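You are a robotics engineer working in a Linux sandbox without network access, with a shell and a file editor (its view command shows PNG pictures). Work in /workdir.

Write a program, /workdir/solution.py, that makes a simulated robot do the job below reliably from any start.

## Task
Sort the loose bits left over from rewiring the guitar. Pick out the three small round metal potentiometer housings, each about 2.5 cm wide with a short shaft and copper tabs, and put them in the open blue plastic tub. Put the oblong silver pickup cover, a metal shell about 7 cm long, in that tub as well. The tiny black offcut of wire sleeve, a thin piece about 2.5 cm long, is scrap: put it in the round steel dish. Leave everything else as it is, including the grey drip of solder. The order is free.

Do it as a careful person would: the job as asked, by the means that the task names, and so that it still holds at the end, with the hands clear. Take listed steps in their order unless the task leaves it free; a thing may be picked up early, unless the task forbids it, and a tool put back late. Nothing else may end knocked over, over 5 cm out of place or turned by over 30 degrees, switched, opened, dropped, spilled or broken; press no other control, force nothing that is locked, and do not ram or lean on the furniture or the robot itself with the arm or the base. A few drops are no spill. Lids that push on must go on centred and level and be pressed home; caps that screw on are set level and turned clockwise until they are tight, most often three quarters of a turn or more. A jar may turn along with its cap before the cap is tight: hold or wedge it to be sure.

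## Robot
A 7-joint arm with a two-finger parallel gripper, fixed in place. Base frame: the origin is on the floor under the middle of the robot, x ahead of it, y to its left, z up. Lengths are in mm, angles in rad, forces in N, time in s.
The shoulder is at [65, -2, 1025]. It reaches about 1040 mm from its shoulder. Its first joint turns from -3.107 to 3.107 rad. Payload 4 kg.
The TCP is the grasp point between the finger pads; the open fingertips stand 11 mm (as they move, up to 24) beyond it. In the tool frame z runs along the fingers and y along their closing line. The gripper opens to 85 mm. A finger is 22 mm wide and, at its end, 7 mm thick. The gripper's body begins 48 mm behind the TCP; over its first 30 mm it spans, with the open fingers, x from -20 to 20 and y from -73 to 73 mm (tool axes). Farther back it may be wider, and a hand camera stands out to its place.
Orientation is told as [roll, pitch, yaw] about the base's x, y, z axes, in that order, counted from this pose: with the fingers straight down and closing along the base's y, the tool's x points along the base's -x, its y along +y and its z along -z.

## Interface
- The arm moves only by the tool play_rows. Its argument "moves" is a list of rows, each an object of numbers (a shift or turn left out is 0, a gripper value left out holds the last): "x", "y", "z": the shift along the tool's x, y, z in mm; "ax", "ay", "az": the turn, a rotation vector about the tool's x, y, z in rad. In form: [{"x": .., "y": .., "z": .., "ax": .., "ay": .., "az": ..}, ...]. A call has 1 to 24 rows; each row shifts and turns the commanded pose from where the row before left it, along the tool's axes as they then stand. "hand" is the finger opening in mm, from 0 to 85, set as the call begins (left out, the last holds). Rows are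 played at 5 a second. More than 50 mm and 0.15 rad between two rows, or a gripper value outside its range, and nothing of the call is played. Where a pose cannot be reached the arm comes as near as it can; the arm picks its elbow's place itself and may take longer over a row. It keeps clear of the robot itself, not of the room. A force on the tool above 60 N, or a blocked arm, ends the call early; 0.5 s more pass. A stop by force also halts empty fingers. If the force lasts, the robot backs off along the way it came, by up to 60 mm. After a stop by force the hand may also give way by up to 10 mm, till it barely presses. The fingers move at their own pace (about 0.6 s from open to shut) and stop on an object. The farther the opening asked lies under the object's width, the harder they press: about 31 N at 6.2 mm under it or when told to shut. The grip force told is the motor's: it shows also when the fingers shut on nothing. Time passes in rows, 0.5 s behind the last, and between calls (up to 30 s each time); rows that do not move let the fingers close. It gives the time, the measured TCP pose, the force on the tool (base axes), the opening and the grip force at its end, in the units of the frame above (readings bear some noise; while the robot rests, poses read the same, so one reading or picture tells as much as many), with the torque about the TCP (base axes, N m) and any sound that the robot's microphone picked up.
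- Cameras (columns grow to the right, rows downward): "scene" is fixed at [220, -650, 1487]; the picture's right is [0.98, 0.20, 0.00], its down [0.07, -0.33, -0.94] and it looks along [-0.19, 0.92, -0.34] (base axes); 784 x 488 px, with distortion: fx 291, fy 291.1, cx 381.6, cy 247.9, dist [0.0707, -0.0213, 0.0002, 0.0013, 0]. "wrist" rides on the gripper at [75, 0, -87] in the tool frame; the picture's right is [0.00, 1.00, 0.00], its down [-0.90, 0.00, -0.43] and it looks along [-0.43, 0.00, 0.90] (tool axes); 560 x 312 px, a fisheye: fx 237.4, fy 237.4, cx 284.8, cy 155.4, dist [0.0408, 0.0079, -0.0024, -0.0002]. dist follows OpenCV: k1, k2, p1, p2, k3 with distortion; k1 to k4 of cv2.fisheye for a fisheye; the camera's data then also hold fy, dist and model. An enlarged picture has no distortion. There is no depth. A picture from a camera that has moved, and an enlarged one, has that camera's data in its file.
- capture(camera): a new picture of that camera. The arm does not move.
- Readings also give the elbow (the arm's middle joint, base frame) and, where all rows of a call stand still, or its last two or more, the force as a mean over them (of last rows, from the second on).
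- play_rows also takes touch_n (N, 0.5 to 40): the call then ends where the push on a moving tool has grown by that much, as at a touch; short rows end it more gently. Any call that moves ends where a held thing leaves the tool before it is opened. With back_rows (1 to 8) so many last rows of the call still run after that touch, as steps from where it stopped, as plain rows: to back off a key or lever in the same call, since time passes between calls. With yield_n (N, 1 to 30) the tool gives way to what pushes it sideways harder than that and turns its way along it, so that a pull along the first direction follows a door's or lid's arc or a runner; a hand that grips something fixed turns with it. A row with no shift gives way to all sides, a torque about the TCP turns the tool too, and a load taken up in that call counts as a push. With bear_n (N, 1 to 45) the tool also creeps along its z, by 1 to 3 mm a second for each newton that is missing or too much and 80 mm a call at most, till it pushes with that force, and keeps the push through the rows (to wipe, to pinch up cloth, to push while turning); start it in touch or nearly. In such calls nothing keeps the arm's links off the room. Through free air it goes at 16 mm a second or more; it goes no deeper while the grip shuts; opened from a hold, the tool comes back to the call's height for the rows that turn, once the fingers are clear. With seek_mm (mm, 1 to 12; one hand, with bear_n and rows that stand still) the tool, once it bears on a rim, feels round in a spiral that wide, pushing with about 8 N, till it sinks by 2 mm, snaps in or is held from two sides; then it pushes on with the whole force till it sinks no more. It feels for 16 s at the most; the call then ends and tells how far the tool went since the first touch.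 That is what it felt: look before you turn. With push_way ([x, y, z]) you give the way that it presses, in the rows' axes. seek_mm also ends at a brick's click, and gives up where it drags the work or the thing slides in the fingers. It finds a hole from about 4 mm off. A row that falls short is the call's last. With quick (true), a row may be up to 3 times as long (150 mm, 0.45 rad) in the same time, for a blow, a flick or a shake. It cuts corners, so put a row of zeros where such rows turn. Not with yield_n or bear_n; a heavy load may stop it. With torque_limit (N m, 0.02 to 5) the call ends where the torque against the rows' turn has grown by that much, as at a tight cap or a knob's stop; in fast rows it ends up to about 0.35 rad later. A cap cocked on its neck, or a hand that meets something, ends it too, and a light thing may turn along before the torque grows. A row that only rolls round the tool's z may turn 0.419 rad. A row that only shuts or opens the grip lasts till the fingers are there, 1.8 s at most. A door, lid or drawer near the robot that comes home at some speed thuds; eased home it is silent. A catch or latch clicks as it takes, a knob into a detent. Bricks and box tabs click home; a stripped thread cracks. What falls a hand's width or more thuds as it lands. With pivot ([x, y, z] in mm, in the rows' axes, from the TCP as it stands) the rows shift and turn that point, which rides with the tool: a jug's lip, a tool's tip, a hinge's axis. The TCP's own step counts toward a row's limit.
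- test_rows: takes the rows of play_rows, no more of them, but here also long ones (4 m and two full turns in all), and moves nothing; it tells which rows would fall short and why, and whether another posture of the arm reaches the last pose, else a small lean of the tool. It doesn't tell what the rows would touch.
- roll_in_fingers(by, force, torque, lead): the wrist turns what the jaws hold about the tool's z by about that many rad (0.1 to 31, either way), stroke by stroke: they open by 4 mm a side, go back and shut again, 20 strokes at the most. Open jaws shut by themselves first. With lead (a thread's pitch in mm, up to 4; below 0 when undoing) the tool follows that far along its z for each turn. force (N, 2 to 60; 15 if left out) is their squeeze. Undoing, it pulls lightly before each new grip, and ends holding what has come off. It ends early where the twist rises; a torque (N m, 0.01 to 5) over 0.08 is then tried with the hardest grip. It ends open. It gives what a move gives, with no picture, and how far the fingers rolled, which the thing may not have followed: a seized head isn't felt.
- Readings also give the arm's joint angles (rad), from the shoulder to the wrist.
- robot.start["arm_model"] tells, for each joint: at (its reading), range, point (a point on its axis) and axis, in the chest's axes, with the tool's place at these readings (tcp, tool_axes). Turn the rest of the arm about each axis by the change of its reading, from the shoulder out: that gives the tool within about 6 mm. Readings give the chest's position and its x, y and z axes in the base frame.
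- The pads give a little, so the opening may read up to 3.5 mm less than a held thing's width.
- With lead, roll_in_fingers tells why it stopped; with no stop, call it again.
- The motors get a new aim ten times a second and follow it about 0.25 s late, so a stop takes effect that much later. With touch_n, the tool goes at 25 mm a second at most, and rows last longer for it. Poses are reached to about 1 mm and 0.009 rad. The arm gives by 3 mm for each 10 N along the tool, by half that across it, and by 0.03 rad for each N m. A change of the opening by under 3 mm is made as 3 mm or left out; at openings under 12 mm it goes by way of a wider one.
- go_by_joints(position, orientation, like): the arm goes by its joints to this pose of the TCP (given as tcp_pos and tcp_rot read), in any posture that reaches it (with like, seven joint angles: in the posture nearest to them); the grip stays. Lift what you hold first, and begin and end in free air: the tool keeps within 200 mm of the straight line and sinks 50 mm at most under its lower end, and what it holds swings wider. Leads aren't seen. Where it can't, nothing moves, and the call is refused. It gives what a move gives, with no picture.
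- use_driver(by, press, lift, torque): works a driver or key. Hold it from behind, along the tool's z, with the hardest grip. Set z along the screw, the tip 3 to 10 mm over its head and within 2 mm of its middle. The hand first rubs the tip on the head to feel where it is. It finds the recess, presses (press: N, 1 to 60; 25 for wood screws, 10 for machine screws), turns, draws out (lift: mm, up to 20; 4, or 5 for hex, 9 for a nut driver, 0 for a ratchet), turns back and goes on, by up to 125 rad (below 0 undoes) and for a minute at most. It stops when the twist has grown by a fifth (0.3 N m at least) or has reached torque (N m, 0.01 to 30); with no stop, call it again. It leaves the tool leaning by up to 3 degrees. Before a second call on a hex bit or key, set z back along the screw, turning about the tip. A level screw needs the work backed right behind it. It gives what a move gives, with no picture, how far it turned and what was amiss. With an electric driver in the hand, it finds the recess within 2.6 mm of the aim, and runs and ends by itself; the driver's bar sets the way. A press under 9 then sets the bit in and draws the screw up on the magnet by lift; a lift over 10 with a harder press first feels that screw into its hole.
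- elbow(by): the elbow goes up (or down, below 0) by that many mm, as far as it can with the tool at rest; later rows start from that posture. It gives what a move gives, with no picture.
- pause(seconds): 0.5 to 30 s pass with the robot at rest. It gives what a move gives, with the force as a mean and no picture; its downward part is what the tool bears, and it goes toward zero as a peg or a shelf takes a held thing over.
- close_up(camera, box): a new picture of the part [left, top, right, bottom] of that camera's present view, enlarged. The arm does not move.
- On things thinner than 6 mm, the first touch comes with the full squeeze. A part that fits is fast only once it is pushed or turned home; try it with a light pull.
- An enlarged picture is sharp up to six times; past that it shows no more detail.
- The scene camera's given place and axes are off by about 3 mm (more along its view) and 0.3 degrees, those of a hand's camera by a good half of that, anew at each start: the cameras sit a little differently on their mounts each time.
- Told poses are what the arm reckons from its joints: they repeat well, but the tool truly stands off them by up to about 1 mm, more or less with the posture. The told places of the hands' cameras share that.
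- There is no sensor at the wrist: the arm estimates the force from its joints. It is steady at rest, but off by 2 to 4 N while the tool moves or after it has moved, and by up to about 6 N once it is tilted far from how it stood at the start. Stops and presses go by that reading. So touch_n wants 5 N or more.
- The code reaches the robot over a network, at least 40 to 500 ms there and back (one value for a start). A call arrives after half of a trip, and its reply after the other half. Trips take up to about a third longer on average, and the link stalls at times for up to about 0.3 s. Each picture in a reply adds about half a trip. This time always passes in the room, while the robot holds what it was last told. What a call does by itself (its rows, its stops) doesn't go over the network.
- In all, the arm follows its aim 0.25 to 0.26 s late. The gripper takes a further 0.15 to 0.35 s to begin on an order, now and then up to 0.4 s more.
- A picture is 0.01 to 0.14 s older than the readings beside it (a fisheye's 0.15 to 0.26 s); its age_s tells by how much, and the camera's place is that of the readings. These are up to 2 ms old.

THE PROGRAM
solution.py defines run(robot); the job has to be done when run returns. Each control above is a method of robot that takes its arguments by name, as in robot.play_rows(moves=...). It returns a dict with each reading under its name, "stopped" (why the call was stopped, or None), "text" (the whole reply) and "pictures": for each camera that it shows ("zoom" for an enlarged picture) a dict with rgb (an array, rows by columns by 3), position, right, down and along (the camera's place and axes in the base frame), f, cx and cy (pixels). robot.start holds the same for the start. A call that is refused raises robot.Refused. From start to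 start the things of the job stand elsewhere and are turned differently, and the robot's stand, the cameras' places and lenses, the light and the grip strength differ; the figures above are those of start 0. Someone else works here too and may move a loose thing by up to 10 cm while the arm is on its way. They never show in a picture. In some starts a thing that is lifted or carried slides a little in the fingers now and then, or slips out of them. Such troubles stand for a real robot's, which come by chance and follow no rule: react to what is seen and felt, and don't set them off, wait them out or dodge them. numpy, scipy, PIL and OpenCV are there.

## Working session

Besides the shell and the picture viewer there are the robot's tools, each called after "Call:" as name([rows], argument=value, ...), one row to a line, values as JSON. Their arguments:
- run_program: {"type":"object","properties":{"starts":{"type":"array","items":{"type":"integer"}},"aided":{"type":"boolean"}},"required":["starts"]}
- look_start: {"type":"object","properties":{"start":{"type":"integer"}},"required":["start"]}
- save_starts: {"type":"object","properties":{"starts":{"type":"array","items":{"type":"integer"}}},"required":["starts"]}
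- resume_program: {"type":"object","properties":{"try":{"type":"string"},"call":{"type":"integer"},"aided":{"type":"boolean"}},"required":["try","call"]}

Start 0 reads:
clock: 0.0
tcp_pos: [251.4, 410.5, 1054.1]
tcp_rot: [0.0, 0.0, 0.0]
wrist_force: [0.0, 0.0, 0.0]
moment: [0.0, 0.0, 0.0]
finger_gap: 85.3
gripper_force: 0.1
joint angles: [1.105, 0.349, -0.038, 1.401, 0.014, 1.389, 1.998]
elbow: [129.0, 126.1, 1419.9]
chest position: [-0.0, -0.1, 1024.7]
chest axes: [[1.0, 0.0, 0.0], [0.0, 1.0, 0.0], [0.0, 0.0, 1.0]]
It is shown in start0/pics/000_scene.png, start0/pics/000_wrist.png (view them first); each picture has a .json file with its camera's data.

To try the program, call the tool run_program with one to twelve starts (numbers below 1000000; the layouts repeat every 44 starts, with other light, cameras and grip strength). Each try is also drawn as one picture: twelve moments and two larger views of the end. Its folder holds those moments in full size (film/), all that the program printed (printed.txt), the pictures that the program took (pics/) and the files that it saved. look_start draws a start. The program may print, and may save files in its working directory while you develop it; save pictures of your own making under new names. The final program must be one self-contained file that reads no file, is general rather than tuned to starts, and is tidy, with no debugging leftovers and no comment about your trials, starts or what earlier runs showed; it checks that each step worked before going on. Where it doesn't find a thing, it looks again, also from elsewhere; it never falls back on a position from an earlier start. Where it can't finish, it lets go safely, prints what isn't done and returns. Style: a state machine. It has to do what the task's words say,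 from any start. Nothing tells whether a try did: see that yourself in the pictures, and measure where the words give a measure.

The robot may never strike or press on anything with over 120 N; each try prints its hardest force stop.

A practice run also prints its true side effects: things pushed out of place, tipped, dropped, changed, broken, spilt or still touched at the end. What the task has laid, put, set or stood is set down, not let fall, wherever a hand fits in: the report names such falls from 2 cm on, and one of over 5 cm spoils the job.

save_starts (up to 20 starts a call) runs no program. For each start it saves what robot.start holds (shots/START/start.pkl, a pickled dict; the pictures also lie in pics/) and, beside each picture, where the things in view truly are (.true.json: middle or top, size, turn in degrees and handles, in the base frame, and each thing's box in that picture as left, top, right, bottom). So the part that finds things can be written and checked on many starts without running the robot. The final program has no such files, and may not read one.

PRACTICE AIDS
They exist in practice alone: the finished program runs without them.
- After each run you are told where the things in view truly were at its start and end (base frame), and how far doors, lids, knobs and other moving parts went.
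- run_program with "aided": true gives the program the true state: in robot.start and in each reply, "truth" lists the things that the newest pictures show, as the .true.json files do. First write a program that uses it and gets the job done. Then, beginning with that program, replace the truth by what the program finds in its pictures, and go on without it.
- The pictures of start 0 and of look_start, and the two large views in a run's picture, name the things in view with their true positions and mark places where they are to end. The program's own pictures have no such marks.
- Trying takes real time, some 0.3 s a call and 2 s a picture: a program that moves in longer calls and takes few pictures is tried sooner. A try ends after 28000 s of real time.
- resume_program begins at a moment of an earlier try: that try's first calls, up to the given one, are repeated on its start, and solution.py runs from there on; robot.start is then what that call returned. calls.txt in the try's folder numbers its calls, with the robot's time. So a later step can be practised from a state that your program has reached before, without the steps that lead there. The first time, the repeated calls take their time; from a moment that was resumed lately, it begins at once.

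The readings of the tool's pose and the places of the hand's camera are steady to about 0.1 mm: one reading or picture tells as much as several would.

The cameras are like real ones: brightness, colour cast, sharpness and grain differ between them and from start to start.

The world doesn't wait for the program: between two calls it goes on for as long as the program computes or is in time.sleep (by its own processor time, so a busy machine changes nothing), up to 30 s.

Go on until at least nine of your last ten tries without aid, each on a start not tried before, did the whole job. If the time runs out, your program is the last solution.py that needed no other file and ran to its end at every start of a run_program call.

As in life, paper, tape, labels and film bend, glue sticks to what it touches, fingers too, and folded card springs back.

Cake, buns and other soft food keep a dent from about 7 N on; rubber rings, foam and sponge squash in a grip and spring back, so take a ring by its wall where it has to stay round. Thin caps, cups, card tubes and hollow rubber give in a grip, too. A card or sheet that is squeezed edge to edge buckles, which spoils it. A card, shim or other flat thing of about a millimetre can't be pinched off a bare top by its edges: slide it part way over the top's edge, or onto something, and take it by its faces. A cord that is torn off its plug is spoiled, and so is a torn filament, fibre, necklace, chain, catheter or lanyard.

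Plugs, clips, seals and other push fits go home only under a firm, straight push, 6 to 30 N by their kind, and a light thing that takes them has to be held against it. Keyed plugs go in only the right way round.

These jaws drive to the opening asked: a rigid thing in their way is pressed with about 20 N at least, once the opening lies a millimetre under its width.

```bash
cd /workdir; ls -laR . | head -50; cat start0/pics/*.json
```

```text
.:
total 16
drwxr-xr-x  4 agent agent 4096 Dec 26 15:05 .
drwxr-xr-x 22 root  root  4096 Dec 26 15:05 ..
drwxr-xr-x  2 agent agent 4096 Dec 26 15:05 pics
drwxr-xr-x  3 agent agent 4096 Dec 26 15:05 start0

./pics:
total 8
drwxr-xr-x 2 agent agent 4096 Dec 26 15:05 .
drwxr-xr-x 4 agent agent 4096 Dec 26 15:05 ..

./start0:
total 12
drwxr-xr-x 3 agent agent 4096 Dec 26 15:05 .
drwxr-xr-x 4 agent agent 4096 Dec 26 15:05 ..
drwxr-xr-x 2 agent agent 4096 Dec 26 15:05 pics

./start0/pics:
total 784
drwxr-xr-x 2 agent agent   4096 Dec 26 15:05 .
drwxr-xr-x 3 agent agent   4096 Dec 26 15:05 ..
-rw-r--r-- 1 agent agent    274 Jan  1  1970 000_scene.json
-rw-r--r-- 1 agent agent 522109 Jan  1  1970 000_scene.png
-rw-r--r-- 1 agent agent    270 Jan  1  1970 000_wrist.json
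-rw-r--r-- 1 agent agent 261370 Jan  1  1970 000_wrist.png
{"position": [220.0, -650.0, 1487.0], "right": [0.9791, 0.2033, 0.0], "down": [0.0691, -0.3326, -0.9405], "along": [-0.1912, 0.9209, -0.3397], "f": 291.0, "cx": 381.6, "cy": 247.9, "fy": 291.1, "dist": [0.0707, -0.0213, 0.0002, 0.0013, 0], "model": "radial", "age_s": 0.043}{"position": [175.0, 409.6, 1141.2], "right": [-0.0007, 1.0, 0.0013], "down": [0.9025, 0.0001, 0.4306], "along": [0.4306, 0.0015, -0.9025], "f": 237.4, "cx": 284.8, "cy": 155.4, "fy": 237.4, "dist": [0.0408, 0.0079, -0.0024, -0.0002], "model": "fisheye", "age_s": 0.212}
```

View /workdir/start0/pics/000_scene.png

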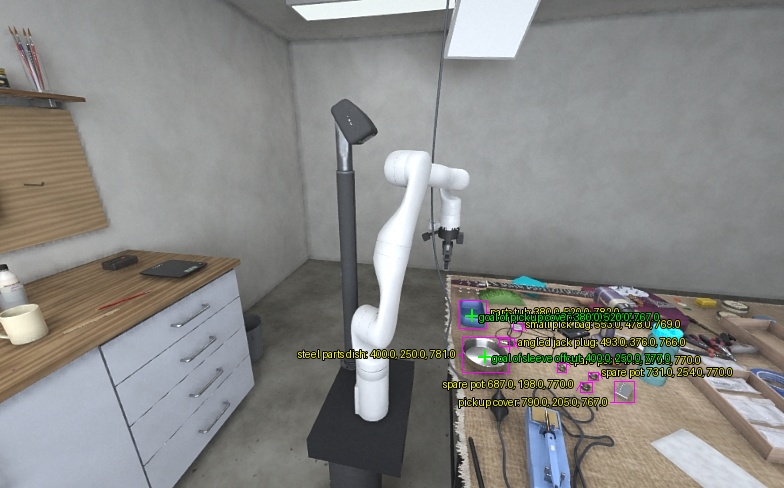

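View /workdir/start0/pics/000_wrist.png

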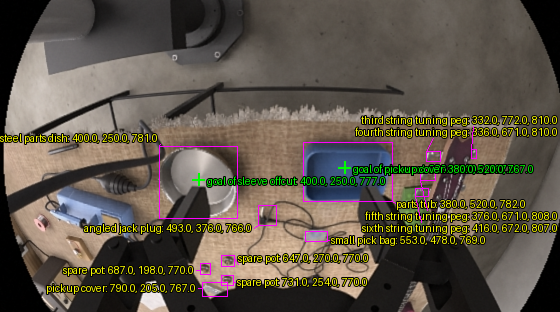

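Call:
save_starts(starts=[0,1,2,3,4,5,6,7,8,9,10,11,12,13,14,15,16,17,18,19])

```text
shots/0: start.pkl, pics/000_scene.true.json, pics/000_wrist.true.json
shots/1: start.pkl, pics/000_scene.true.json, pics/000_wrist.true.json
shots/2: start.pkl, pics/000_scene.true.json, pics/000_wrist.true.json
shots/3: start.pkl, pics/000_scene.true.json, pics/000_wrist.true.json
shots/4: start.pkl, pics/000_scene.true.json, pics/000_wrist.true.json
shots/5: start.pkl, pics/000_scene.true.json, pics/000_wrist.true.json
shots/6: start.pkl, pics/000_scene.true.json, pics/000_wrist.true.json
shots/7: start.pkl, pics/000_scene.true.json, pics/000_wrist.true.json
shots/8: start.pkl, pics/000_scene.true.json, pics/000_wrist.true.json
shots/9: start.pkl, pics/000_scene.true.json, pics/000_wrist.true.json
shots/10: start.pkl, pics/000_scene.true.json, pics/000_wrist.true.json
shots/11: start.pkl, pics/000_scene.true.json, pics/000_wrist.true.json
shots/12: start.pkl, pics/000_scene.true.json, pics/000_wrist.true.json
shots/13: start.pkl, pics/000_scene.true.json, pics/000_wrist.true.json
shots/14: start.pkl, pics/000_scene.true.json, pics/000_wrist.true.json
shots/15: start.pkl, pics/000_scene.true.json, pics/000_wrist.true.json
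shots/16: start.pkl, pics/000_scene.true.json, pics/000_wrist.true.json
shots/17: start.pkl, pics/000_scene.true.json, pics/000_wrist.true.json
shots/18: start.pkl, pics/000_scene.true.json, pics/000_wrist.true.json
shots/19: start.pkl, pics/000_scene.true.json, pics/000_wrist.true.json
```

```bash
cd /workdir; ls -R shots | head -30; nproc; free -g; python3 -c "import cv2,scipy,numpy,sys;print(cv2.__version__,scipy.__version__,numpy.__version__,sys.version)"; pip list 2>/dev/null
```

```text
shots:
0
1
10
11
12
13
14
15
16
17
18
19
2
3
4
5
6
7
8
9

shots/0:
pics
start.pkl

shots/0/pics:
000_scene.json
000_scene.png
000_scene.true.json
2
               total        used        free      shared  buff/cache   available
Mem:               3           0           3           0           0           3
Swap:              0           0           0
4.12.0 1.16.1 2.3.5 3.13.15 (main, Aug  5 2026, 12:25:43) [GCC 15.3.0]
```

Call:
save_starts(starts=[20,21,22,23,24,25,26,27,28,29,30,31,32,33])

```text
shots/20: start.pkl, pics/000_scene.true.json, pics/000_wrist.true.json
shots/21: start.pkl, pics/000_scene.true.json, pics/000_wrist.true.json
shots/22: start.pkl, pics/000_scene.true.json, pics/000_wrist.true.json
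shots/23: start.pkl, pics/000_scene.true.json, pics/000_wrist.true.json
shots/24: start.pkl, pics/000_scene.true.json, pics/000_wrist.true.json
shots/25: start.pkl, pics/000_scene.true.json, pics/000_wrist.true.json
shots/26: start.pkl, pics/000_scene.true.json, pics/000_wrist.true.json
shots/27: start.pkl, pics/000_scene.true.json, pics/000_wrist.true.json
shots/28: start.pkl, pics/000_scene.true.json, pics/000_wrist.true.json
start 29: the simulator could not run this start; take another
shots/30: start.pkl, pics/000_scene.true.json, pics/000_wrist.true.json
shots/31: start.pkl, pics/000_scene.true.json, pics/000_wrist.true.json
shots/32: start.pkl, pics/000_scene.true.json, pics/000_wrist.true.json
shots/33: start.pkl, pics/000_scene.true.json, pics/000_wrist.true.json
```

```bash
cd /workdir; cat shots/0/pics/*.true.json; python3 -c "
import pickle
d=pickle.load(open('shots/0/start.pkl','rb'))
for k,v in d.items():
    if k=='pictures':
        for c,p in v.items(): print(c,{a:(b if a!='rgb' else b.shape) for a,b in p.items()})
    else: print(k,v)
"
```

```text
{"time_s": 0.0, "things": [{"name": "spare pot", "centre": [731.0, 254.0, 770.0], "size": [24.0, 23.0, 21.0], "yaw": -8.0, "tilt": 0, "foot_top_z": [760.0, 781.0], "box": [588, 372, 598, 380]}, {"name": "parts tub", "centre": [380.0, 520.0, 782.0], "size": [150.0, 100.0, 45.0], "yaw": -90.0, "tilt": 0, "foot_top_z": [760.0, 805.0], "box": [459, 300, 486, 328]}, {"name": "spare pot", "centre": [687.0, 198.0, 770.0], "size": [24.0, 23.0, 21.0], "yaw": 111.0, "tilt": 0, "foot_top_z": [760.0, 781.0], "box": [580, 382, 592, 392]}, {"name": "spare pot", "centre": [647.0, 270.0, 770.0], "size": [24.0, 23.0, 21.0], "yaw": -25.0, "tilt": 0, "foot_top_z": [760.0, 781.0], "box": [557, 363, 566, 372]}, {"name": "pickup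 cover", "centre": [790.0, 205.0, 767.0], "size": [66.0, 29.0, 14.0], "yaw": 52.0, "tilt": 0, "foot_top_z": [760.0, 774.0], "box": [614, 381, 634, 402]}, {"name": "steel parts dish", "centre": [400.0, 250.0, 781.0], "size": [150.0, 146.0, 42.0], "yaw": 180.0, "tilt": 0, "foot_top_z": [760.0, 802.0], "box": [462, 337, 509, 372]}, {"name": "fourth string tuning peg", "centre": [336.0, 671.0, 810.0], "handles": [[337.0, 669.0, 810.0]], "moves": "turns", "axis": [0.04, -1.0, 0.0], "pivot": [336.0, 690.0, 810.0], "now": 0.0, "shut_open": [0.0, 360.0]}, {"name": "fifth string tuning peg", "centre": [376.0, 671.0, 808.0], "handles": [[377.0, 669.0, 808.0]], "moves": "turns", "axis": [0.04, -1.0, 0.0], "pivot": [376.0, 690.0, 808.0], "now": 0.0, "shut_open": [0.0, 360.0]}, {"name": "angled jack plug", "centre": [493.0, 376.0, 766.0], "size": [37.0, 12.0, 52.0], "yaw": 85.0, "tilt": 90, "foot_top_z": [760.0, 772.0], "box": [499, 338, 514, 346]}, {"name": "sixth string tuning peg", "centre": [416.0, 672.0, 807.0], "handles": [[417.0, 669.0, 807.0]], "moves": "turns", "axis": [0.04, -1.0, 0.0], "pivot": [416.0, 690.0, 807.0], "now": 0.0, "shut_open": [0.0, 360.0]}, {"name": "small pick bag", "centre": [553.0, 478.0, 769.0], "size": [37.0, 52.0, 4.0], "yaw": 175.0, "tilt": 6, "foot_top_z": [763.0, 774.0], "box": [513, 323, 522, 330]}, {"name": "third string tuning peg", "centre": [332.0, 772.0, 810.0], "handles": [[332.0, 774.0, 810.0]], "moves": "turns", "axis": [-0.04, 1.0, 0.0], "pivot": [333.0, 753.0, 810.0], "now": -0.0, "shut_open": [0.0, 360.0]}]}{"time_s": 0.0, "things": [{"name": "spare pot", "centre": [731.0, 254.0, 770.0], "size": [24.0, 23.0, 21.0], "yaw": -8.0, "tilt": 0, "foot_top_z": [760.0, 781.0], "box": [221, 275, 233, 285]}, {"name": "parts tub", "centre": [380.0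, 520.0, 782.0], "size": [150.0, 100.0, 45.0], "yaw": -90.0, "tilt": 0, "foot_top_z": [760.0, 805.0], "box": [303, 142, 392, 201]}, {"name": "spare pot", "centre": [687.0, 198.0, 770.0], "size": [24.0, 23.0, 21.0], "yaw": 111.0, "tilt": 0, "foot_top_z": [760.0, 781.0], "box": [200, 263, 210, 274]}, {"name": "spare pot", "centre": [647.0, 270.0, 770.0], "size": [24.0, 23.0, 21.0], "yaw": -25.0, "tilt": 0, "foot_top_z": [760.0, 781.0], "box": [221, 255, 234, 266]}, {"name": "pickup cover", "centre": [790.0, 205.0, 767.0], "size": [66.0, 29.0, 14.0], "yaw": 52.0, "tilt": 0, "foot_top_z": [760.0, 774.0], "box": [202, 282, 227, 296]}, {"name": "steel parts dish", "centre": [400.0, 250.0, 781.0], "size": [150.0, 146.0, 42.0], "yaw": 180.0, "tilt": 0, "foot_top_z": [760.0, 802.0], "box": [159, 146, 237, 218]}, {"name": "fourth string tuning peg", "centre": [336.0, 671.0, 810.0], "handles": [[337.0, 669.0, 810.0]], "moves": "turns", "axis": [0.04, -1.0, 0.0], "pivot": [336.0, 690.0, 810.0], "now": 0.0, "shut_open": [0.0, 360.0], "box": [426, 151, 440, 161]}, {"name": "fifth string tuning peg", "centre": [376.0, 671.0, 808.0], "handles": [[377.0, 669.0, 808.0]], "moves": "turns", "axis": [0.04, -1.0, 0.0], "pivot": [376.0, 690.0, 808.0], "now": 0.0, "shut_open": [0.0, 360.0], "box": [420, 170, 435, 180]}, {"name": "angled jack plug", "centre": [493.0, 376.0, 766.0], "size": [37.0, 12.0, 52.0], "yaw": 85.0, "tilt": 90, "foot_top_z": [760.0, 772.0], "box": [258, 205, 276, 225]}, {"name": "sixth string tuning peg", "centre": [416.0, 672.0, 807.0], "handles": [[417.0, 669.0, 807.0]], "moves": "turns", "axis": [0.04, -1.0, 0.0], "pivot": [416.0, 690.0, 807.0], "now": 0.0, "shut_open": [0.0, 360.0], "box": [415, 188, 428, 196]}, {"name": "small pick bag", "centre": [553.0, 478.0, 769.0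], "size": [37.0, 52.0, 4.0], "yaw": 175.0, "tilt": 6, "foot_top_z": [763.0, 774.0], "box": [305, 231, 327, 241]}, {"name": "third string tuning peg", "centre": [332.0, 772.0, 810.0], "handles": [[332.0, 774.0, 810.0]], "moves": "turns", "axis": [-0.04, 1.0, 0.0], "pivot": [333.0, 753.0, 810.0], "now": -0.0, "shut_open": [0.0, 360.0], "box": [471, 149, 476, 158]}]}stopped None
text clock: 0.0
tcp_pos: [251.4, 410.5, 1054.1]
tcp_rot: [0.0, 0.0, 0.0]
wrist_force: [0.0, 0.0, 0.0]
moment: [0.0, 0.0, 0.0]
finger_gap: 85.3
gripper_force: 0.1
joint angles: [1.105, 0.349, -0.038, 1.401, 0.014, 1.389, 1.998]
elbow: [129.0, 126.1, 1419.9]
chest position: [-0.0, -0.1, 1024.7]
chest axes: [[1.0, 0.0, 0.0], [0.0, 1.0, 0.0], [0.0, 0.0, 1.0]]
clock 0.0
tcp_pos [251.4, 410.5, 1054.1]
tcp_rot [0.0, 0.0, 0.0]
wrist_force [0.0, 0.0, 0.0]
moment [0.0, 0.0, 0.0]
finger_gap 85.3
gripper_force 0.1
joint angles [1.105, 0.349, -0.038, 1.401, 0.014, 1.389, 1.998]
elbow [129.0, 126.1, 1419.9]
chest position [-0.0, -0.1, 1024.7]
chest axes [[1.0, 0.0, 0.0], [0.0, 1.0, 0.0], [0.0, 0.0, 1.0]]
scene {'position': array([ 220., -650., 1487.]), 'right': array([0.9791, 0.2033, 0.    ]), 'down': array([ 0.0691, -0.3326, -0.9405]), 'along': array([-0.1912,  0.9209, -0.3397]), 'f': 291.0, 'cx': 381.6, 'cy': 247.9, 'fy': 291.1, 'dist': array([ 0.0707, -0.0213,  0.0002,  0.0013,  0.    ]), 'model': 'radial', 'age_s': 0.043, 'rgb': (488, 784, 3)}
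wrist {'position': array([ 175. ,  409.6, 1141.2]), 'right': array([-7.0e-04,  1.0e+00,  1.3e-03]), 'down': array([9.025e-01, 1.000e-04, 4.306e-01]), 'along': array([ 0.4306,  0.0015, -0.9025]), 'f': 237.4, 'cx': 284.8, 'cy': 155.4, 'fy': 237.4, 'dist': array([ 0.0408,  0.0079, -0.0024, -0.0002]), 'model': 'fisheye', 'age_s': 0.212, 'rgb': (312, 560, 3)}
arm_model {'at': [1.10514, 0.34994, -0.03892, 1.40202, 0.01361, 1.38998, 1.99788], 'range': [[-3.05433, 3.05433], [-2.19911, 2.19911], [-3.05433, 3.05433], [0.03491, 2.53073], [-3.05433, 3.05433], [-2.04204, 2.04204], [-3.05433, 3.05433]], 'point': [[60.0, 0.0, -128.4], [64.8, -2.4, 0.0], [102.9, 59.2, 197.6], [129.4, 126.3, 395.4], [208.5, 315.6, 358.0], [251.4, 410.5, 338.9], [251.3, 410.6, 171.4]], 'axis': [[0.0, 0.0, 1.0], [-0.8935, 0.449, 0.0], [-0.1539, -0.3063, -0.9394], [-0.9093, 0.4159, 0.0133], [-0.407, -0.8955, 0.1799], [-0.9104, 0.4138, 0.0], [0.0, 0.0, 1.0]], 'slides': [False, False, False, False, False, False, False], 'tcp': [251.3, 410.6, 29.4], 'tool_axes': [[-1.0, -0.0004, 0.0], [-0.0004, 1.0, 0.0], [0.0, 0.0, -1.0]]}
```

```bash
cd /workdir; cat > tab.py <<'E'
import json,glob,pickle,sys
for s in range(44):
    try: d=pickle.load(open(f'shots/{s}/start.pkl','rb'))
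    except: continue
    th={}
    for c in ['scene','wrist']:
        for t in json.load(open(f'shots/{s}/pics/000_{c}.true.json'))['things']:
            if 'peg' in t['name']: continue
            th[(t['name'],tuple(t['centre']))]=t
    print(s,d['tcp_pos'],d['tcp_rot'],d['chest position'],d['pictures']['scene']['position'],d['pictures']['scene']['along'])
    for k in sorted(th):
        t=th[k];print('    ',t['name'],t['centre'],t.get('size'),t.get('yaw'),t.get('tilt'),t.get('foot_top_z'))
E
python3 tab.py | head -220
```

```text
0 [251.4, 410.5, 1054.1] [0.0, 0.0, 0.0] [-0.0, -0.1, 1024.7] [ 220. -650. 1487.] [-0.1912  0.9209 -0.3397]
     angled jack plug [493.0, 376.0, 766.0] [37.0, 12.0, 52.0] 85.0 90 [760.0, 772.0]
     parts tub [380.0, 520.0, 782.0] [150.0, 100.0, 45.0] -90.0 0 [760.0, 805.0]
     pickup cover [790.0, 205.0, 767.0] [66.0, 29.0, 14.0] 52.0 0 [760.0, 774.0]
     small pick bag [553.0, 478.0, 769.0] [37.0, 52.0, 4.0] 175.0 6 [763.0, 774.0]
     spare pot [647.0, 270.0, 770.0] [24.0, 23.0, 21.0] -25.0 0 [760.0, 781.0]
     spare pot [687.0, 198.0, 770.0] [24.0, 23.0, 21.0] 111.0 0 [760.0, 781.0]
     spare pot [731.0, 254.0, 770.0] [24.0, 23.0, 21.0] -8.0 0 [760.0, 781.0]
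     steel parts dish [400.0, 250.0, 781.0] [150.0, 146.0, 42.0] 180.0 0 [760.0, 802.0]
1 [396.1, 232.8, 1118.6] [0.0, 0.0, -0.002] [-0.0, 0.0, 1024.8] [  50. -650. 1487.] [-0.1222  0.9243 -0.3617]
     angled jack plug [443.0, 376.0, 766.0] [37.0, 12.0, 52.0] 85.0 90 [760.0, 772.0]
     drill chuck [768.0, 317.0, 958.0] None None None None
     drill clutch ring [768.0, 349.0, 958.0] None None None None
     dry tip sponge [464.0, 11.0, 811.0] [58.0, 50.0, 10.0] 169.0 0 [806.0, 816.0]
     extension lead [195.0, 255.0, 1494.0] None None None None
     extension socket [368.0, 65.0, 783.0] [47.0, 47.0, 66.0] -10.0 90 [760.0, 807.0]
     parts tub [330.0, 520.0, 782.0] [150.0, 100.0, 45.0] -90.0 0 [760.0, 805.0]
     pickup cover [597.0, 216.0, 767.0] [66.0, 29.0, 14.0] 51.0 0 [760.0, 774.0]
     sleeve offcut [645.0, 34.0, 762.0] [22.0, 4.0, 4.0] -12.0 0 [760.0, 764.0]
     small pick bag [503.0, 478.0, 769.0] [37.0, 52.0, 4.0] 175.0 6 [763.0, 774.0]
     soldering iron plug [360.0, 20.0, 783.0] [38.0, 38.0, 56.0] -10.0 90 [764.0, 802.0]
     soldering iron switch [442.0, -103.0, 846.0] None None None None
     spare pot [520.0, 216.0, 770.0] [24.0, 23.0, 21.0] -7.0 0 [760.0, 781.0]
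     spare pot [656.0, 257.0, 770.0] [24.0, 23.0, 21.0] -85.0 0 [760.0, 781.0]
     spare pot [664.0, 131.0, 770.0] [24.0, 23.0, 21.0] 87.0 0 [760.0, 781.0]
     steel parts dish [350.0, 250.0, 781.0] [150.0, 146.0, 42.0] 180.0 0 [760.0, 802.0]
2 [459.7, 137.6, 1022.6] [0.0, 0.0, 0.0] [-0.1, 0.1, 1024.7] [  50. -650. 1327.] [ 0.3083  0.9399 -0.1466]
     angled jack plug [443.0, 476.0, 766.0] [37.0, 12.0, 52.0] 85.0 90 [760.0, 772.0]
     dry tip sponge [464.0, 111.0, 811.0] [58.0, 50.0, 10.0] 169.0 0 [806.0, 816.0]
     extension socket [368.0, 165.0, 783.0] [47.0, 47.0, 66.0] -10.0 90 [760.0, 807.0]
     marker pen [290.0, -27.0, 766.0] [12.0, 12.0, 114.0] -172.0 90 [759.0, 772.0]
     marker pen cap [284.0, 19.0, 767.0] [11.0, 13.0, 52.0] -172.0 90 [760.0, 774.0]
     parts tub [330.0, 620.0, 782.0] [150.0, 100.0, 45.0] -90.0 0 [760.0, 805.0]
     pickup cover [729.0, 241.0, 767.0] [66.0, 29.0, 14.0] 7.0 0 [760.0, 774.0]
     soldering iron [447.0, 22.0, 835.0] [26.0, 26.0, 200.0] -11.0 90 [822.0, 849.0]
     soldering iron cord [497.0, 48.0, 767.0] None None None None
     soldering iron plug [360.0, 120.0, 783.0] [38.0, 38.0, 56.0] -10.0 90 [764.0, 802.0]
     soldering iron switch [442.0, -3.0, 846.0] None None None None
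     soldering stand [449.0, 36.0, 804.0] [80.0, 225.0, 88.0] 169.0 0 [760.0, 848.0]
     spare pot [468.0, 299.0, 770.0] [24.0, 23.0, 21.0] 68.0 0 [760.0, 781.0]
     spare pot [662.0, 240.0, 770.0] [24.0, 23.0, 21.0] 87.0 0 [760.0, 781.0]
     spare pot [687.0, 130.0, 770.0] [24.0, 23.0, 21.0] -116.0 0 [760.0, 781.0]
     steel parts dish [350.0, 350.0, 781.0] [150.0, 146.0, 42.0] 180.0 0 [760.0, 802.0]
3 [198.6, 414.6, 1051.2] [0.0, 0.0, 0.0] [-0.2, 0.1, 1024.8] [  50. -650. 1327.] [ 0.6289  0.6958 -0.347 ]
     angled jack plug [443.0, 476.0, 766.0] [37.0, 12.0, 52.0] 85.0 90 [760.0, 772.0]
     extension lead [190.0, 352.0, 1494.0] None None None None
     extension socket [367.0, 165.0, 783.0] [47.0, 47.0, 66.0] -8.0 90 [760.0, 807.0]
     parts tub [330.0, 620.0, 782.0] [150.0, 100.0, 45.0] -90.0 0 [760.0, 805.0]
     pickup cover [779.0, 255.0, 767.0] [66.0, 29.0, 14.0] -101.0 0 [760.0, 774.0]
     small pick bag [503.0, 578.0, 769.0] [37.0, 52.0, 4.0] 175.0 6 [763.0, 774.0]
     soldering iron plug [360.0, 120.0, 783.0] [38.0, 38.0, 56.0] -8.0 90 [764.0, 802.0]
     spare pot [530.0, 360.0, 770.0] [24.0, 23.0, 21.0] 180.0 0 [760.0, 781.0]
     spare pot [545.0, 295.0, 770.0] [24.0, 23.0, 21.0] 39.0 0 [760.0, 781.0]
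     spare pot [699.0, 250.0, 770.0] [24.0, 23.0, 21.0] -24.0 0 [760.0, 781.0]
     steel parts dish [350.0, 350.0, 781.0] [150.0, 146.0, 42.0] 180.0 0 [760.0, 802.0]
4 [433.9, 153.0, 1121.5] [0.001, 0.0, -0.004] [0.1, -0.0, 1024.7] [ 220.  650. 1327.] [-0.025  -0.6521 -0.7577]
     angled jack plug [443.0, 426.0, 766.0] [37.0, 12.0, 52.0] 85.0 90 [760.0, 772.0]
     drill chuck [768.0, 367.0, 958.0] None None None None
     drill clutch ring [768.0, 399.0, 958.0] None None None None
     dry tip sponge [464.0, 62.0, 811.0] [58.0, 50.0, 10.0] 169.0 0 [806.0, 816.0]
     extension socket [368.0, 115.0, 783.0] [47.0, 47.0, 66.0] -10.0 90 [760.0, 807.0]
     marker pen cap [284.0, -31.0, 767.0] [11.0, 13.0, 52.0] -172.0 90 [760.0, 774.0]
     parts tub [330.0, 570.0, 782.0] [150.0, 100.0, 45.0] -90.0 0 [760.0, 805.0]
     pickup cover [671.0, 213.0, 767.0] [66.0, 29.0, 14.0] 87.0 0 [760.0, 774.0]
     soldering iron [447.0, -28.0, 835.0] [26.0, 26.0, 200.0] -11.0 90 [822.0, 849.0]
     soldering iron cord [497.0, -2.0, 767.0] None None None None
     soldering iron plug [360.0, 71.0, 783.0] [38.0, 38.0, 56.0] -10.0 90 [764.0, 802.0]
     soldering stand [449.0, -14.0, 804.0] [80.0, 225.0, 88.0] 169.0 0 [760.0, 848.0]
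     spare pot [515.0, 314.0, 770.0] [24.0, 23.0, 21.0] 158.0 0 [760.0, 781.0]
     spare pot [665.0, 133.0, 770.0] [24.0, 23.0, 21.0] 176.0 0 [760.0, 781.0]
     spare pot [723.0, 232.0, 770.0] [24.0, 23.0, 21.0] 102.0 0 [760.0, 781.0]
     steel parts dish [350.0, 300.0, 781.0] [150.0, 146.0, 42.0] 180.0 0 [760.0, 802.0]
5 [280.6, 313.1, 1097.0] [0.002, 0.003, -0.002] [0.1, 0.1, 1024.8] [ 400.  500. 1327.] [-0.3289 -0.385  -0.8623]
     angled jack plug [443.0, 426.0, 766.0] [37.0, 12.0, 52.0] 85.0 90 [760.0, 772.0]
     dry tip sponge [464.0, 61.0, 811.0] [58.0, 50.0, 10.0] 169.0 0 [806.0, 816.0]
     extension lead [194.0, 305.0, 1494.0] None None None None
     extension socket [368.0, 115.0, 783.0] [47.0, 47.0, 66.0] -10.0 90 [760.0, 807.0]
     parts tub [330.0, 570.0, 782.0] [150.0, 100.0, 45.0] -90.0 0 [760.0, 805.0]
     pickup cover [628.0, 291.0, 767.0] [66.0, 29.0, 14.0] 5.0 0 [760.0, 774.0]
     sleeve offcut [873.0, 187.0, 762.0] [22.0, 4.0, 4.0] -146.0 0 [760.0, 764.0]
     soldering iron plug [360.0, 70.0, 783.0] [38.0, 38.0, 56.0] -10.0 90 [764.0, 802.0]
     spare pot [458.0, 301.0, 770.0] [24.0, 23.0, 21.0] 151.0 0 [760.0, 781.0]
     spare pot [522.0, 269.0, 770.0] [24.0, 23.0, 21.0] -134.0 0 [760.0, 781.0]
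     spare pot [656.0, 129.0, 770.0] [24.0, 23.0, 21.0] 154.0 0 [760.0, 781.0]
     steel parts dish [350.0, 300.0, 781.0] [150.0, 146.0, 42.0] 180.0 0 [760.0, 802.0]
6 [452.7, 135.3, 1100.7] [0.002, 0.0, -0.002] [0.1, 0.1, 1024.8] [ 220. -500. 1487.] [-0.1667  0.6631 -0.7297]
     drill chuck [768.0, 317.0, 958.0] None None None None
     drill clutch ring [768.0, 349.0, 958.0] None None None None
     dry tip sponge [464.0, 11.0, 811.0] [58.0, 50.0, 10.0] 169.0 0 [806.0, 816.0]
     extension socket [368.0, 65.0, 783.0] [47.0, 47.0, 66.0] -10.0 90 [760.0, 807.0]
     parts tub [330.0, 520.0, 782.0] [150.0, 100.0, 45.0] -90.0 0 [760.0, 805.0]
     pickup cover [601.0, 212.0, 767.0] [66.0, 29.0, 14.0] 69.0 0 [760.0, 774.0]
     sleeve offcut [734.0, 172.0, 762.0] [22.0, 4.0, 4.0] 131.0 0 [760.0, 764.0]
     soldering iron [446.0, -78.0, 835.0] [26.0, 26.0, 200.0] -11.0 90 [822.0, 849.0]
     soldering iron cord [497.0, -52.0, 767.0] None None None None
     soldering iron plug [360.0, 20.0, 783.0] [38.0, 38.0, 56.0] -10.0 90 [764.0, 802.0]
     soldering iron switch [442.0, -103.0, 846.0] None None None None
     soldering stand [449.0, -64.0, 804.0] [80.0, 225.0, 88.0] 169.0 0 [760.0, 848.0]
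     spare pot [454.0, 222.0, 770.0] [24.0, 23.0, 21.0] -111.0 0 [760.0, 781.0]
     spare pot [538.0, 249.0, 770.0] [24.0, 23.0, 21.0] 14.0 0 [760.0, 781.0]
     spare pot [665.0, 261.0, 770.0] [24.0, 23.0, 21.0] -52.0 0 [760.0, 781.0]
     steel parts dish [350.0, 250.0, 781.0] [150.0, 146.0, 42.0] 180.0 0 [760.0, 802.0]
7 [257.0, 356.9, 1079.3] [0.0, 0.0, 0.0] [-0.2, -0.1, 1024.6] [  50. -500. 1327.] [ 0.6177  0.754  -0.2232]
     angled jack plug [443.0, 426.0, 766.0] [37.0, 12.0, 52.0] 85.0 90 [760.0, 772.0]
     dry tip sponge [464.0, 62.0, 811.0] [58.0, 50.0, 10.0] 169.0 0 [806.0, 816.0]
     extension lead [194.0, 305.0, 1494.0] None None None None
     extension socket [368.0, 115.0, 783.0] [47.0, 47.0, 66.0] -10.0 90 [760.0, 807.0]
     parts tub [330.0, 570.0, 782.0] [150.0, 100.0, 45.0] -90.0 0 [760.0, 805.0]
     pickup cover [738.0, 225.0, 767.0] [66.0, 29.0, 14.0] 105.0 0 [760.0, 774.0]
     small pick bag [503.0, 528.0, 769.0] [37.0, 52.0, 4.0] 175.0 6 [763.0, 774.0]
     soldering iron plug [360.0, 71.0, 783.0] [38.0, 38.0, 56.0] -10.0 90 [764.0, 802.0]
     spare pot [458.0, 299.0, 770.0] [24.0, 23.0, 21.0] -105.0 0 [760.0, 781.0]
     spare pot [647.0, 255.0, 770.0] [24.0, 23.0, 21.0] 53.0 0 [760.0, 781.0]
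     spare pot [697.0, 321.0, 770.0] [24.0, 23.0, 21.0] 86.0 0 [760.0, 781.0]
     steel parts dish [350.0, 300.0, 781.0] [150.0, 146.0, 42.0] 180.0 0 [760.0, 802.0]
8 [437.7, -8.1, 1064.0] [0.0, -0.002, -0.002] [0.1, 0.1, 1025.0] [ 220.  500. 1487.] [ 0.0275 -0.3235 -0.9458]
     dry tip sponge [464.0, 61.0, 811.0] [58.0, 50.0, 10.0] 169.0 0 [806.0, 816.0]
     extension socket [368.0, 115.0, 783.0] [47.0, 47.0, 66.0] -10.0 90 [760.0, 807.0]
     marker pen [290.0, -77.0, 766.0] [12.0, 12.0, 114.0] -172.0 90 [759.0, 772.0]
     marker pen cap [284.0, -31.0, 767.0] [11.0, 13.0, 52.0] -172.0 90 [760.0, 774.0]
     parts tub [330.0, 570.0, 782.0] [150.0, 100.0, 45.0] -90.0 0 [760.0, 805.0]
     pickup cover [729.0, 238.0, 767.0] [66.0, 29.0, 14.0] 170.0 0 [760.0, 774.0]
     soldering iron [447.0, -28.0, 835.0] [26.0, 26.0, 200.0] -11.0 90 [822.0, 849.0]
     soldering iron cord [497.0, -2.0, 767.0] None None None None
     soldering iron plug [360.0, 70.0, 783.0] [38.0, 38.0, 56.0] -10.0 90 [764.0, 802.0]
     soldering stand [449.0, -14.0, 804.0] [80.0, 225.0, 88.0] 169.0 0 [760.0, 848.0]
     spare pot [454.0, 256.0, 770.0] [24.0, 23.0, 21.0] 129.0 0 [760.0, 781.0]
     spare pot [667.0, 134.0, 770.0] [24.0, 23.0, 21.0] -150.0 0 [760.0, 781.0]
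     spare pot [707.0, 185.0, 770.0] [24.0, 23.0, 21.0] 56.0 0 [760.0, 781.0]
     steel parts dish [350.0, 300.0, 781.0] [150.0, 146.0, 42.0] 180.0 0 [760.0, 802.0]
     wiring jig [640.0, -210.0, 777.0] [90.0, 70.0, 34.0] 180.0 0 [760.0, 794.0]
9 [393.2, 245.0, 1125.7] [0.0, 0.0, -0.002] [0.2, 0.1, 1024.7] [  50.  500. 1327.] [ 0.554  -0.4677 -0.6888]
     angled jack plug [443.0, 476.0, 766.0] [37.0, 12.0, 52.0] 85.0 90 [760.0, 772.0]
     drill chuck [768.0, 417.0, 958.0] None None None None
     dry tip sponge [464.0, 111.0, 811.0] [58.0, 50.0, 10.0] 169.0 0 [806.0, 816.0]
     extension lead [195.0, 355.0, 1494.0] None None None None
     extension socket [368.0, 165.0, 783.0] [47.0, 47.0, 66.0] -10.0 90 [760.0, 807.0]
     marker pen cap [284.0, 19.0, 767.0] [11.0, 13.0, 52.0] -172.0 90 [760.0, 774.0]
     parts tub [330.0, 620.0, 782.0] [150.0, 100.0, 45.0] -90.0 0 [760.0, 805.0]
     pickup cover [705.0, 300.0, 767.0] [66.0, 29.0, 14.0] -36.0 0 [760.0, 774.0]
     soldering iron [447.0, 22.0, 835.0] [26.0, 26.0, 200.0] -11.0 90 [822.0, 849.0]
     soldering iron cord [497.0, 48.0, 767.0] None None None None
     soldering iron plug [360.0, 120.0, 783.0] [38.0, 38.0, 56.0] -10.0 90 [764.0, 802.0]
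     soldering stand [449.0, 36.0, 804.0] [80.0, 225.0, 88.0] 169.0 0 [760.0, 848.0]
     spare pot [485.0, 346.0, 770.0] [24.0, 23.0, 21.0] -49.0 0 [760.0, 781.0]
     spare pot [552.0, 352.0, 770.0] [24.0, 23.0, 21.0] 5.0 0 [760.0, 781.0]
     spare pot [600.0, 342.0, 770.0] [24.0, 23.0, 21.0] -126.0 0 [760.0, 781.0]
     steel parts dish [350.0, 350.0, 781.0] [150.0, 146.0, 42.0] 180.0 0 [760.0, 802.0]
10 [317.0, 307.9, 1061.2] [0.0, 0.002, -0.003] [-0.0, -0.0, 1024.7] [ 400.  500. 1327.] [-0.1056 -0.317  -0.9425]
     angled jack plug [443.0, 426.0, 766.0] [37.0, 12.0, 52.0] 85.0 90 [760.0, 772.0]
     dry tip sponge [464.0, 61.0, 811.0] [58.0, 50.0, 10.0] 169.0 0 [806.0, 816.0]
     extension socket [368.0, 115.0, 783.0] [47.0, 47.0, 66.0] -10.0 90 [760.0, 807.0]
     guitar lead [547.0, 533.0, 764.0] None None None None
     marker pen cap [284.0, -31.0, 767.0] [11.0, 13.0, 52.0] -172.0 90 [760.0, 774.0]
     parts tub [330.0, 570.0, 782.0] [150.0, 100.0, 45.0] -90.0 0 [760.0, 805.0]
     pickup cover [757.0, 242.0, 767.0] [66.0, 29.0, 14.0] -57.0 0 [760.0, 774.0]
     sleeve offcut [810.0, 209.0, 762.0] [22.0, 4.0, 4.0] -100.0 0 [760.0, 764.0]
     small pick bag [503.0, 528.0, 769.0] [37.0, 52.0, 4.0] 175.0 6 [763.0, 774.0]
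     soldering iron [447.0, -28.0, 835.0] [26.0, 26.0, 200.0] -11.0 90 [822.0, 849.0]
     soldering iron plug [360.0, 70.0, 783.0] [38.0, 38.0, 56.0] -10.0 90 [764.0, 802.0]
     soldering stand [449.0, -14.0, 804.0] [80.0, 225.0, 88.0] 169.0 0 [760.0, 848.0]
     spare pot [590.0, 250.0, 770.0] [24.0, 23.0, 21.0] -10.0 0 [760.0, 781.0]
     spare pot [666.0, 310.0, 770.0] [24.0, 23.0, 21.0] -132.0 0 [760.0, 781.0]
     spare pot [681.0, 256.0, 770.0] [24.0, 23.0, 21.0] 108.0 0 [760.0, 781.0]
     steel parts dish [350.0, 300.0, 781.0] [150.0, 146.0, 42.0] 180.0 0 [760.0, 802.0]
11 [409.4, 174.1, 1098.9] [0.0, 0.0, -0.002] [-0.0, -0.0, 1024.7] [  50.  650. 1327.] [ 0.2491 -0.6527 -0.7155]
     angled jack plug [443.0, 476.0, 766.0] [37.0, 12.0, 52.0] 85.0 90 [760.0, 772.0]
     dry tip sponge [464.0, 111.0, 811.0] [58.0, 50.0, 10.0] 169.0 0 [806.0, 816.0]
     extension socket [368.0, 165.0, 783.0] [47.0, 47.0, 66.0] -10.0 90 [760.0, 807.0]
     marker pen [290.0, -27.0, 766.0] [12.0, 12.0, 114.0] -172.0 90 [759.0, 772.0]
     marker pen cap [284.0, 19.0, 767.0] [11.0, 13.0, 52.0] -172.0 90 [760.0, 774.0]
     parts tub [330.0, 620.0, 782.0] [150.0, 100.0, 45.0] -90.0 0 [760.0, 805.0]
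     pickup cover [747.0, 255.0, 767.0] [66.0, 29.0, 14.0] -90.0 0 [760.0, 774.0]
     soldering iron [447.0, 22.0, 835.0] [26.0, 26.0, 200.0] -11.0 90 [822.0, 849.0]
     soldering iron cord [497.0, 48.0, 767.0] None None None None
     soldering iron plug [360.0, 120.0, 783.0] [38.0, 38.0, 56.0] -10.0 90 [764.0, 802.0]
     soldering stand [449.0, 36.0, 804.0] [80.0, 225.0, 88.0] 169.0 0 [760.0, 848.0]
     spare pot [455.0, 295.0, 770.0] [24.0, 23.0, 21.0] -44.0 0 [760.0, 781.0]
     spare pot [530.0, 360.0, 770.0] [24.0, 23.0, 21.0] 180.0 0 [760.0, 781.0]
     spare pot [651.0, 226.0, 770.0] [24.0, 23.0, 21.0] 141.0 0 [760.0, 781.0]
     steel parts dish [350.0, 350.0, 781.0] [150.0, 146.0, 42.0] 180.0 0 [760.0, 802.0]
12 [458.6, -34.4, 1093.3] [0.0, 0.002, -0.003] [-0.1, 0.0, 1024.8] [ 220.  500. 1487.] [ 0.3759 -0.2776 -0.8841]
     dry tip sponge [464.0, 61.0, 811.0] [58.0, 50.0, 10.0] 169.0 0 [806.0, 816.0]
     extension socket [368.0, 115.0, 783.0] [47.0, 47.0, 66.0] -10.0 90 [760.0, 807.0]
     marker pen [290.0, -77.0, 766.0] [12.0, 12.0, 114.0] -172.0 90 [759.0, 772.0]
     marker pen cap [284.0, -31.0, 767.0] [11.0, 13.0, 52.0] -172.0 90 [760.0, 774.0]
     parts tub [330.0, 570.0, 782.0] [150.0, 100.0, 45.0] -90.0 0 [760.0, 805.0]
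     pickup cover [619.0, 284.0, 767.0] [66.0, 29.0, 14.0] -41.0 0 [760.0, 774.0]
     soldering iron [447.0, -28.0, 835.0] [26.0, 26.0, 200.0] -11.0 90 [822.0, 849.0]
     soldering iron cord [497.0, -2.0, 767.0] None None None None
     soldering iron plug [360.0, 70.0, 783.0] [38.0, 38.0, 56.0] -10.0 90 [764.0, 802.0]
     soldering stand [449.0, -14.0, 804.0] [80.0, 225.0, 88.0] 169.0 0 [760.0, 848.0]
     spare pot [500.0, 254.0, 770.0] [24.0, 23.0, 21.0] -40.0 0 [760.0, 781.0]
     spare pot [506.0, 298.0, 770.0] [24.0, 23.0, 21.0] 76.0 0 [760.0, 781.0]
     spare pot [685.0, 243.0, 770.0] [24.0, 23.0, 21.0] -35.0 0 [760.0, 781.0]
     steel parts dish [350.0, 300.0, 781.0] [150.0, 146.0, 42.0] 180.0 0 [760.0, 802.0]
     wiring jig [640.0, -210.0, 777.0] [90.0, 70.0, 34.0] 180.0 0 [760.0, 794.0]
13 [484.2, 135.1, 1064.0] [0.0, 0.0, -0.002] [-0.0, 0.0, 1024.7] [ 220.  650. 1327.] [ 0.6077 -0.2514 -0.7534]
     angled jack plug [493.0, 476.0, 766.0] [37.0, 12.0, 52.0] 85.0 90 [760.0, 772.0]
     drill chuck [818.0, 416.0, 958.0] None None None None
     dry tip sponge [514.0, 111.0, 811.0] [58.0, 50.0, 10.0] 169.0 0 [806.0, 816.0]
     extension socket [418.0, 165.0, 783.0] [47.0, 47.0, 66.0] -10.0 90 [760.0, 807.0]
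     marker pen [340.0, -27.0, 766.0] [12.0, 12.0, 114.0] -172.0 90 [759.0, 772.0]
     marker pen cap [334.0, 19.0, 767.0] [11.0, 13.0, 52.0] -172.0 90 [760.0, 774.0]
     parts tub [380.0, 620.0, 782.0] [150.0, 100.0, 45.0] -90.0 0 [760.0, 805.0]
     pickup cover [837.0, 245.0, 767.0] [66.0, 29.0, 14.0] -166.0 0 [760.0, 774.0]
     soldering iron [497.0, 22.0, 835.0] [26.0, 26.0, 200.0] -11.0 90 [822.0, 849.0]
     soldering iron cord [547.0, 48.0, 767.0] None None None None
     soldering iron plug [410.0, 120.0, 783.0] [38.0, 38.0, 56.0] -10.0 90 [764.0, 802.0]
     soldering stand [499.0, 36.0, 804.0] [80.0, 225.0, 88.0] 169.0 0 [760.0, 848.0]
     spare pot [534.0, 313.0, 770.0] [24.0, 23.0, 21.0] -38.0 0 [760.0, 781.0]
     spare pot [718.0, 287.0, 770.0] [24.0, 23.0, 21.0] -14.0 0 [760.0, 781.0]
     spare pot [829.0, 307.0, 770.0] [24.0, 23.0, 21.0] -70.0 0 [760.0, 781.0]
     steel parts dish [400.0, 350.0, 781.0] [150.0, 146.0, 42.0] 180.0 0 [760.0, 802.0]
14 [455.1, 62.6, 1079.5] [0.0, 0.0, 0.0] [-0.1, -0.0, 1024.8] [  50.  500. 1327.] [ 0.7454 -0.0659 -0.6634]
     dry tip sponge [464.0, 61.0, 811.0] [58.0, 50.0, 10.0] 169.0 0 [806.0, 816.0]
     extension socket [368.0, 115.0, 783.0] [47.0, 47.0, 66.0] -10.0 90 [760.0, 807.0]
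     marker pen [290.0, -77.0, 766.0] [12.0, 12.0, 114.0] -172.0 90 [759.0, 772.0]
     marker pen cap [284.0, -31.0, 767.0] [11.0, 13.0, 52.0] -172.0 90 [760.0, 774.0]
     parts tub [330.0, 570.0, 782.0] [150.0, 100.0, 45.0] -90.0 0 [760.0, 805.0]Traceback (most recent call last):
  File "/workdir/tab.py", line 12, in <module>
    t=th[k];print('    ',t['name'],t['centre'],t.get('size'),t.get('yaw'),t.get('tilt'),t.get('foot_top_z'))
            ~~~~~^^^^^^^^^^^^^^^^^^^^^^^^^^^^^^^^^^^^^^^^^^^^^^^^^^^^^^^^^^^^^^^^^^^^^^^^^^^^^^^^^^^^^^^^^^^
BrokenPipeError: [Errno 32] Broken pipe
```

```bash
cd /workdir; python3 -c "
import cv2,numpy as np
ims=[cv2.imread(f'shots/{s}/pics/000_scene.png') for s in [4,9,10,13]]
cv2.imwrite('m1.png',np.vstack([np.hstack(ims[:2]),np.hstack(ims[2:])]))
ims=[cv2.imread(f'shots/{s}/pics/000_wrist.png') for s in [1,2,4,5,6,10]]
print([i.shape for i in ims])
cv2.imwrite('m2.png',np.vstack([np.hstack(ims[:3]),np.hstack(ims[3:])]))
"
```

```text
[(312, 560, 3), (312, 560, 3), (312, 560, 3), (312, 560, 3), (312, 560, 3), (312, 560, 3)]
```

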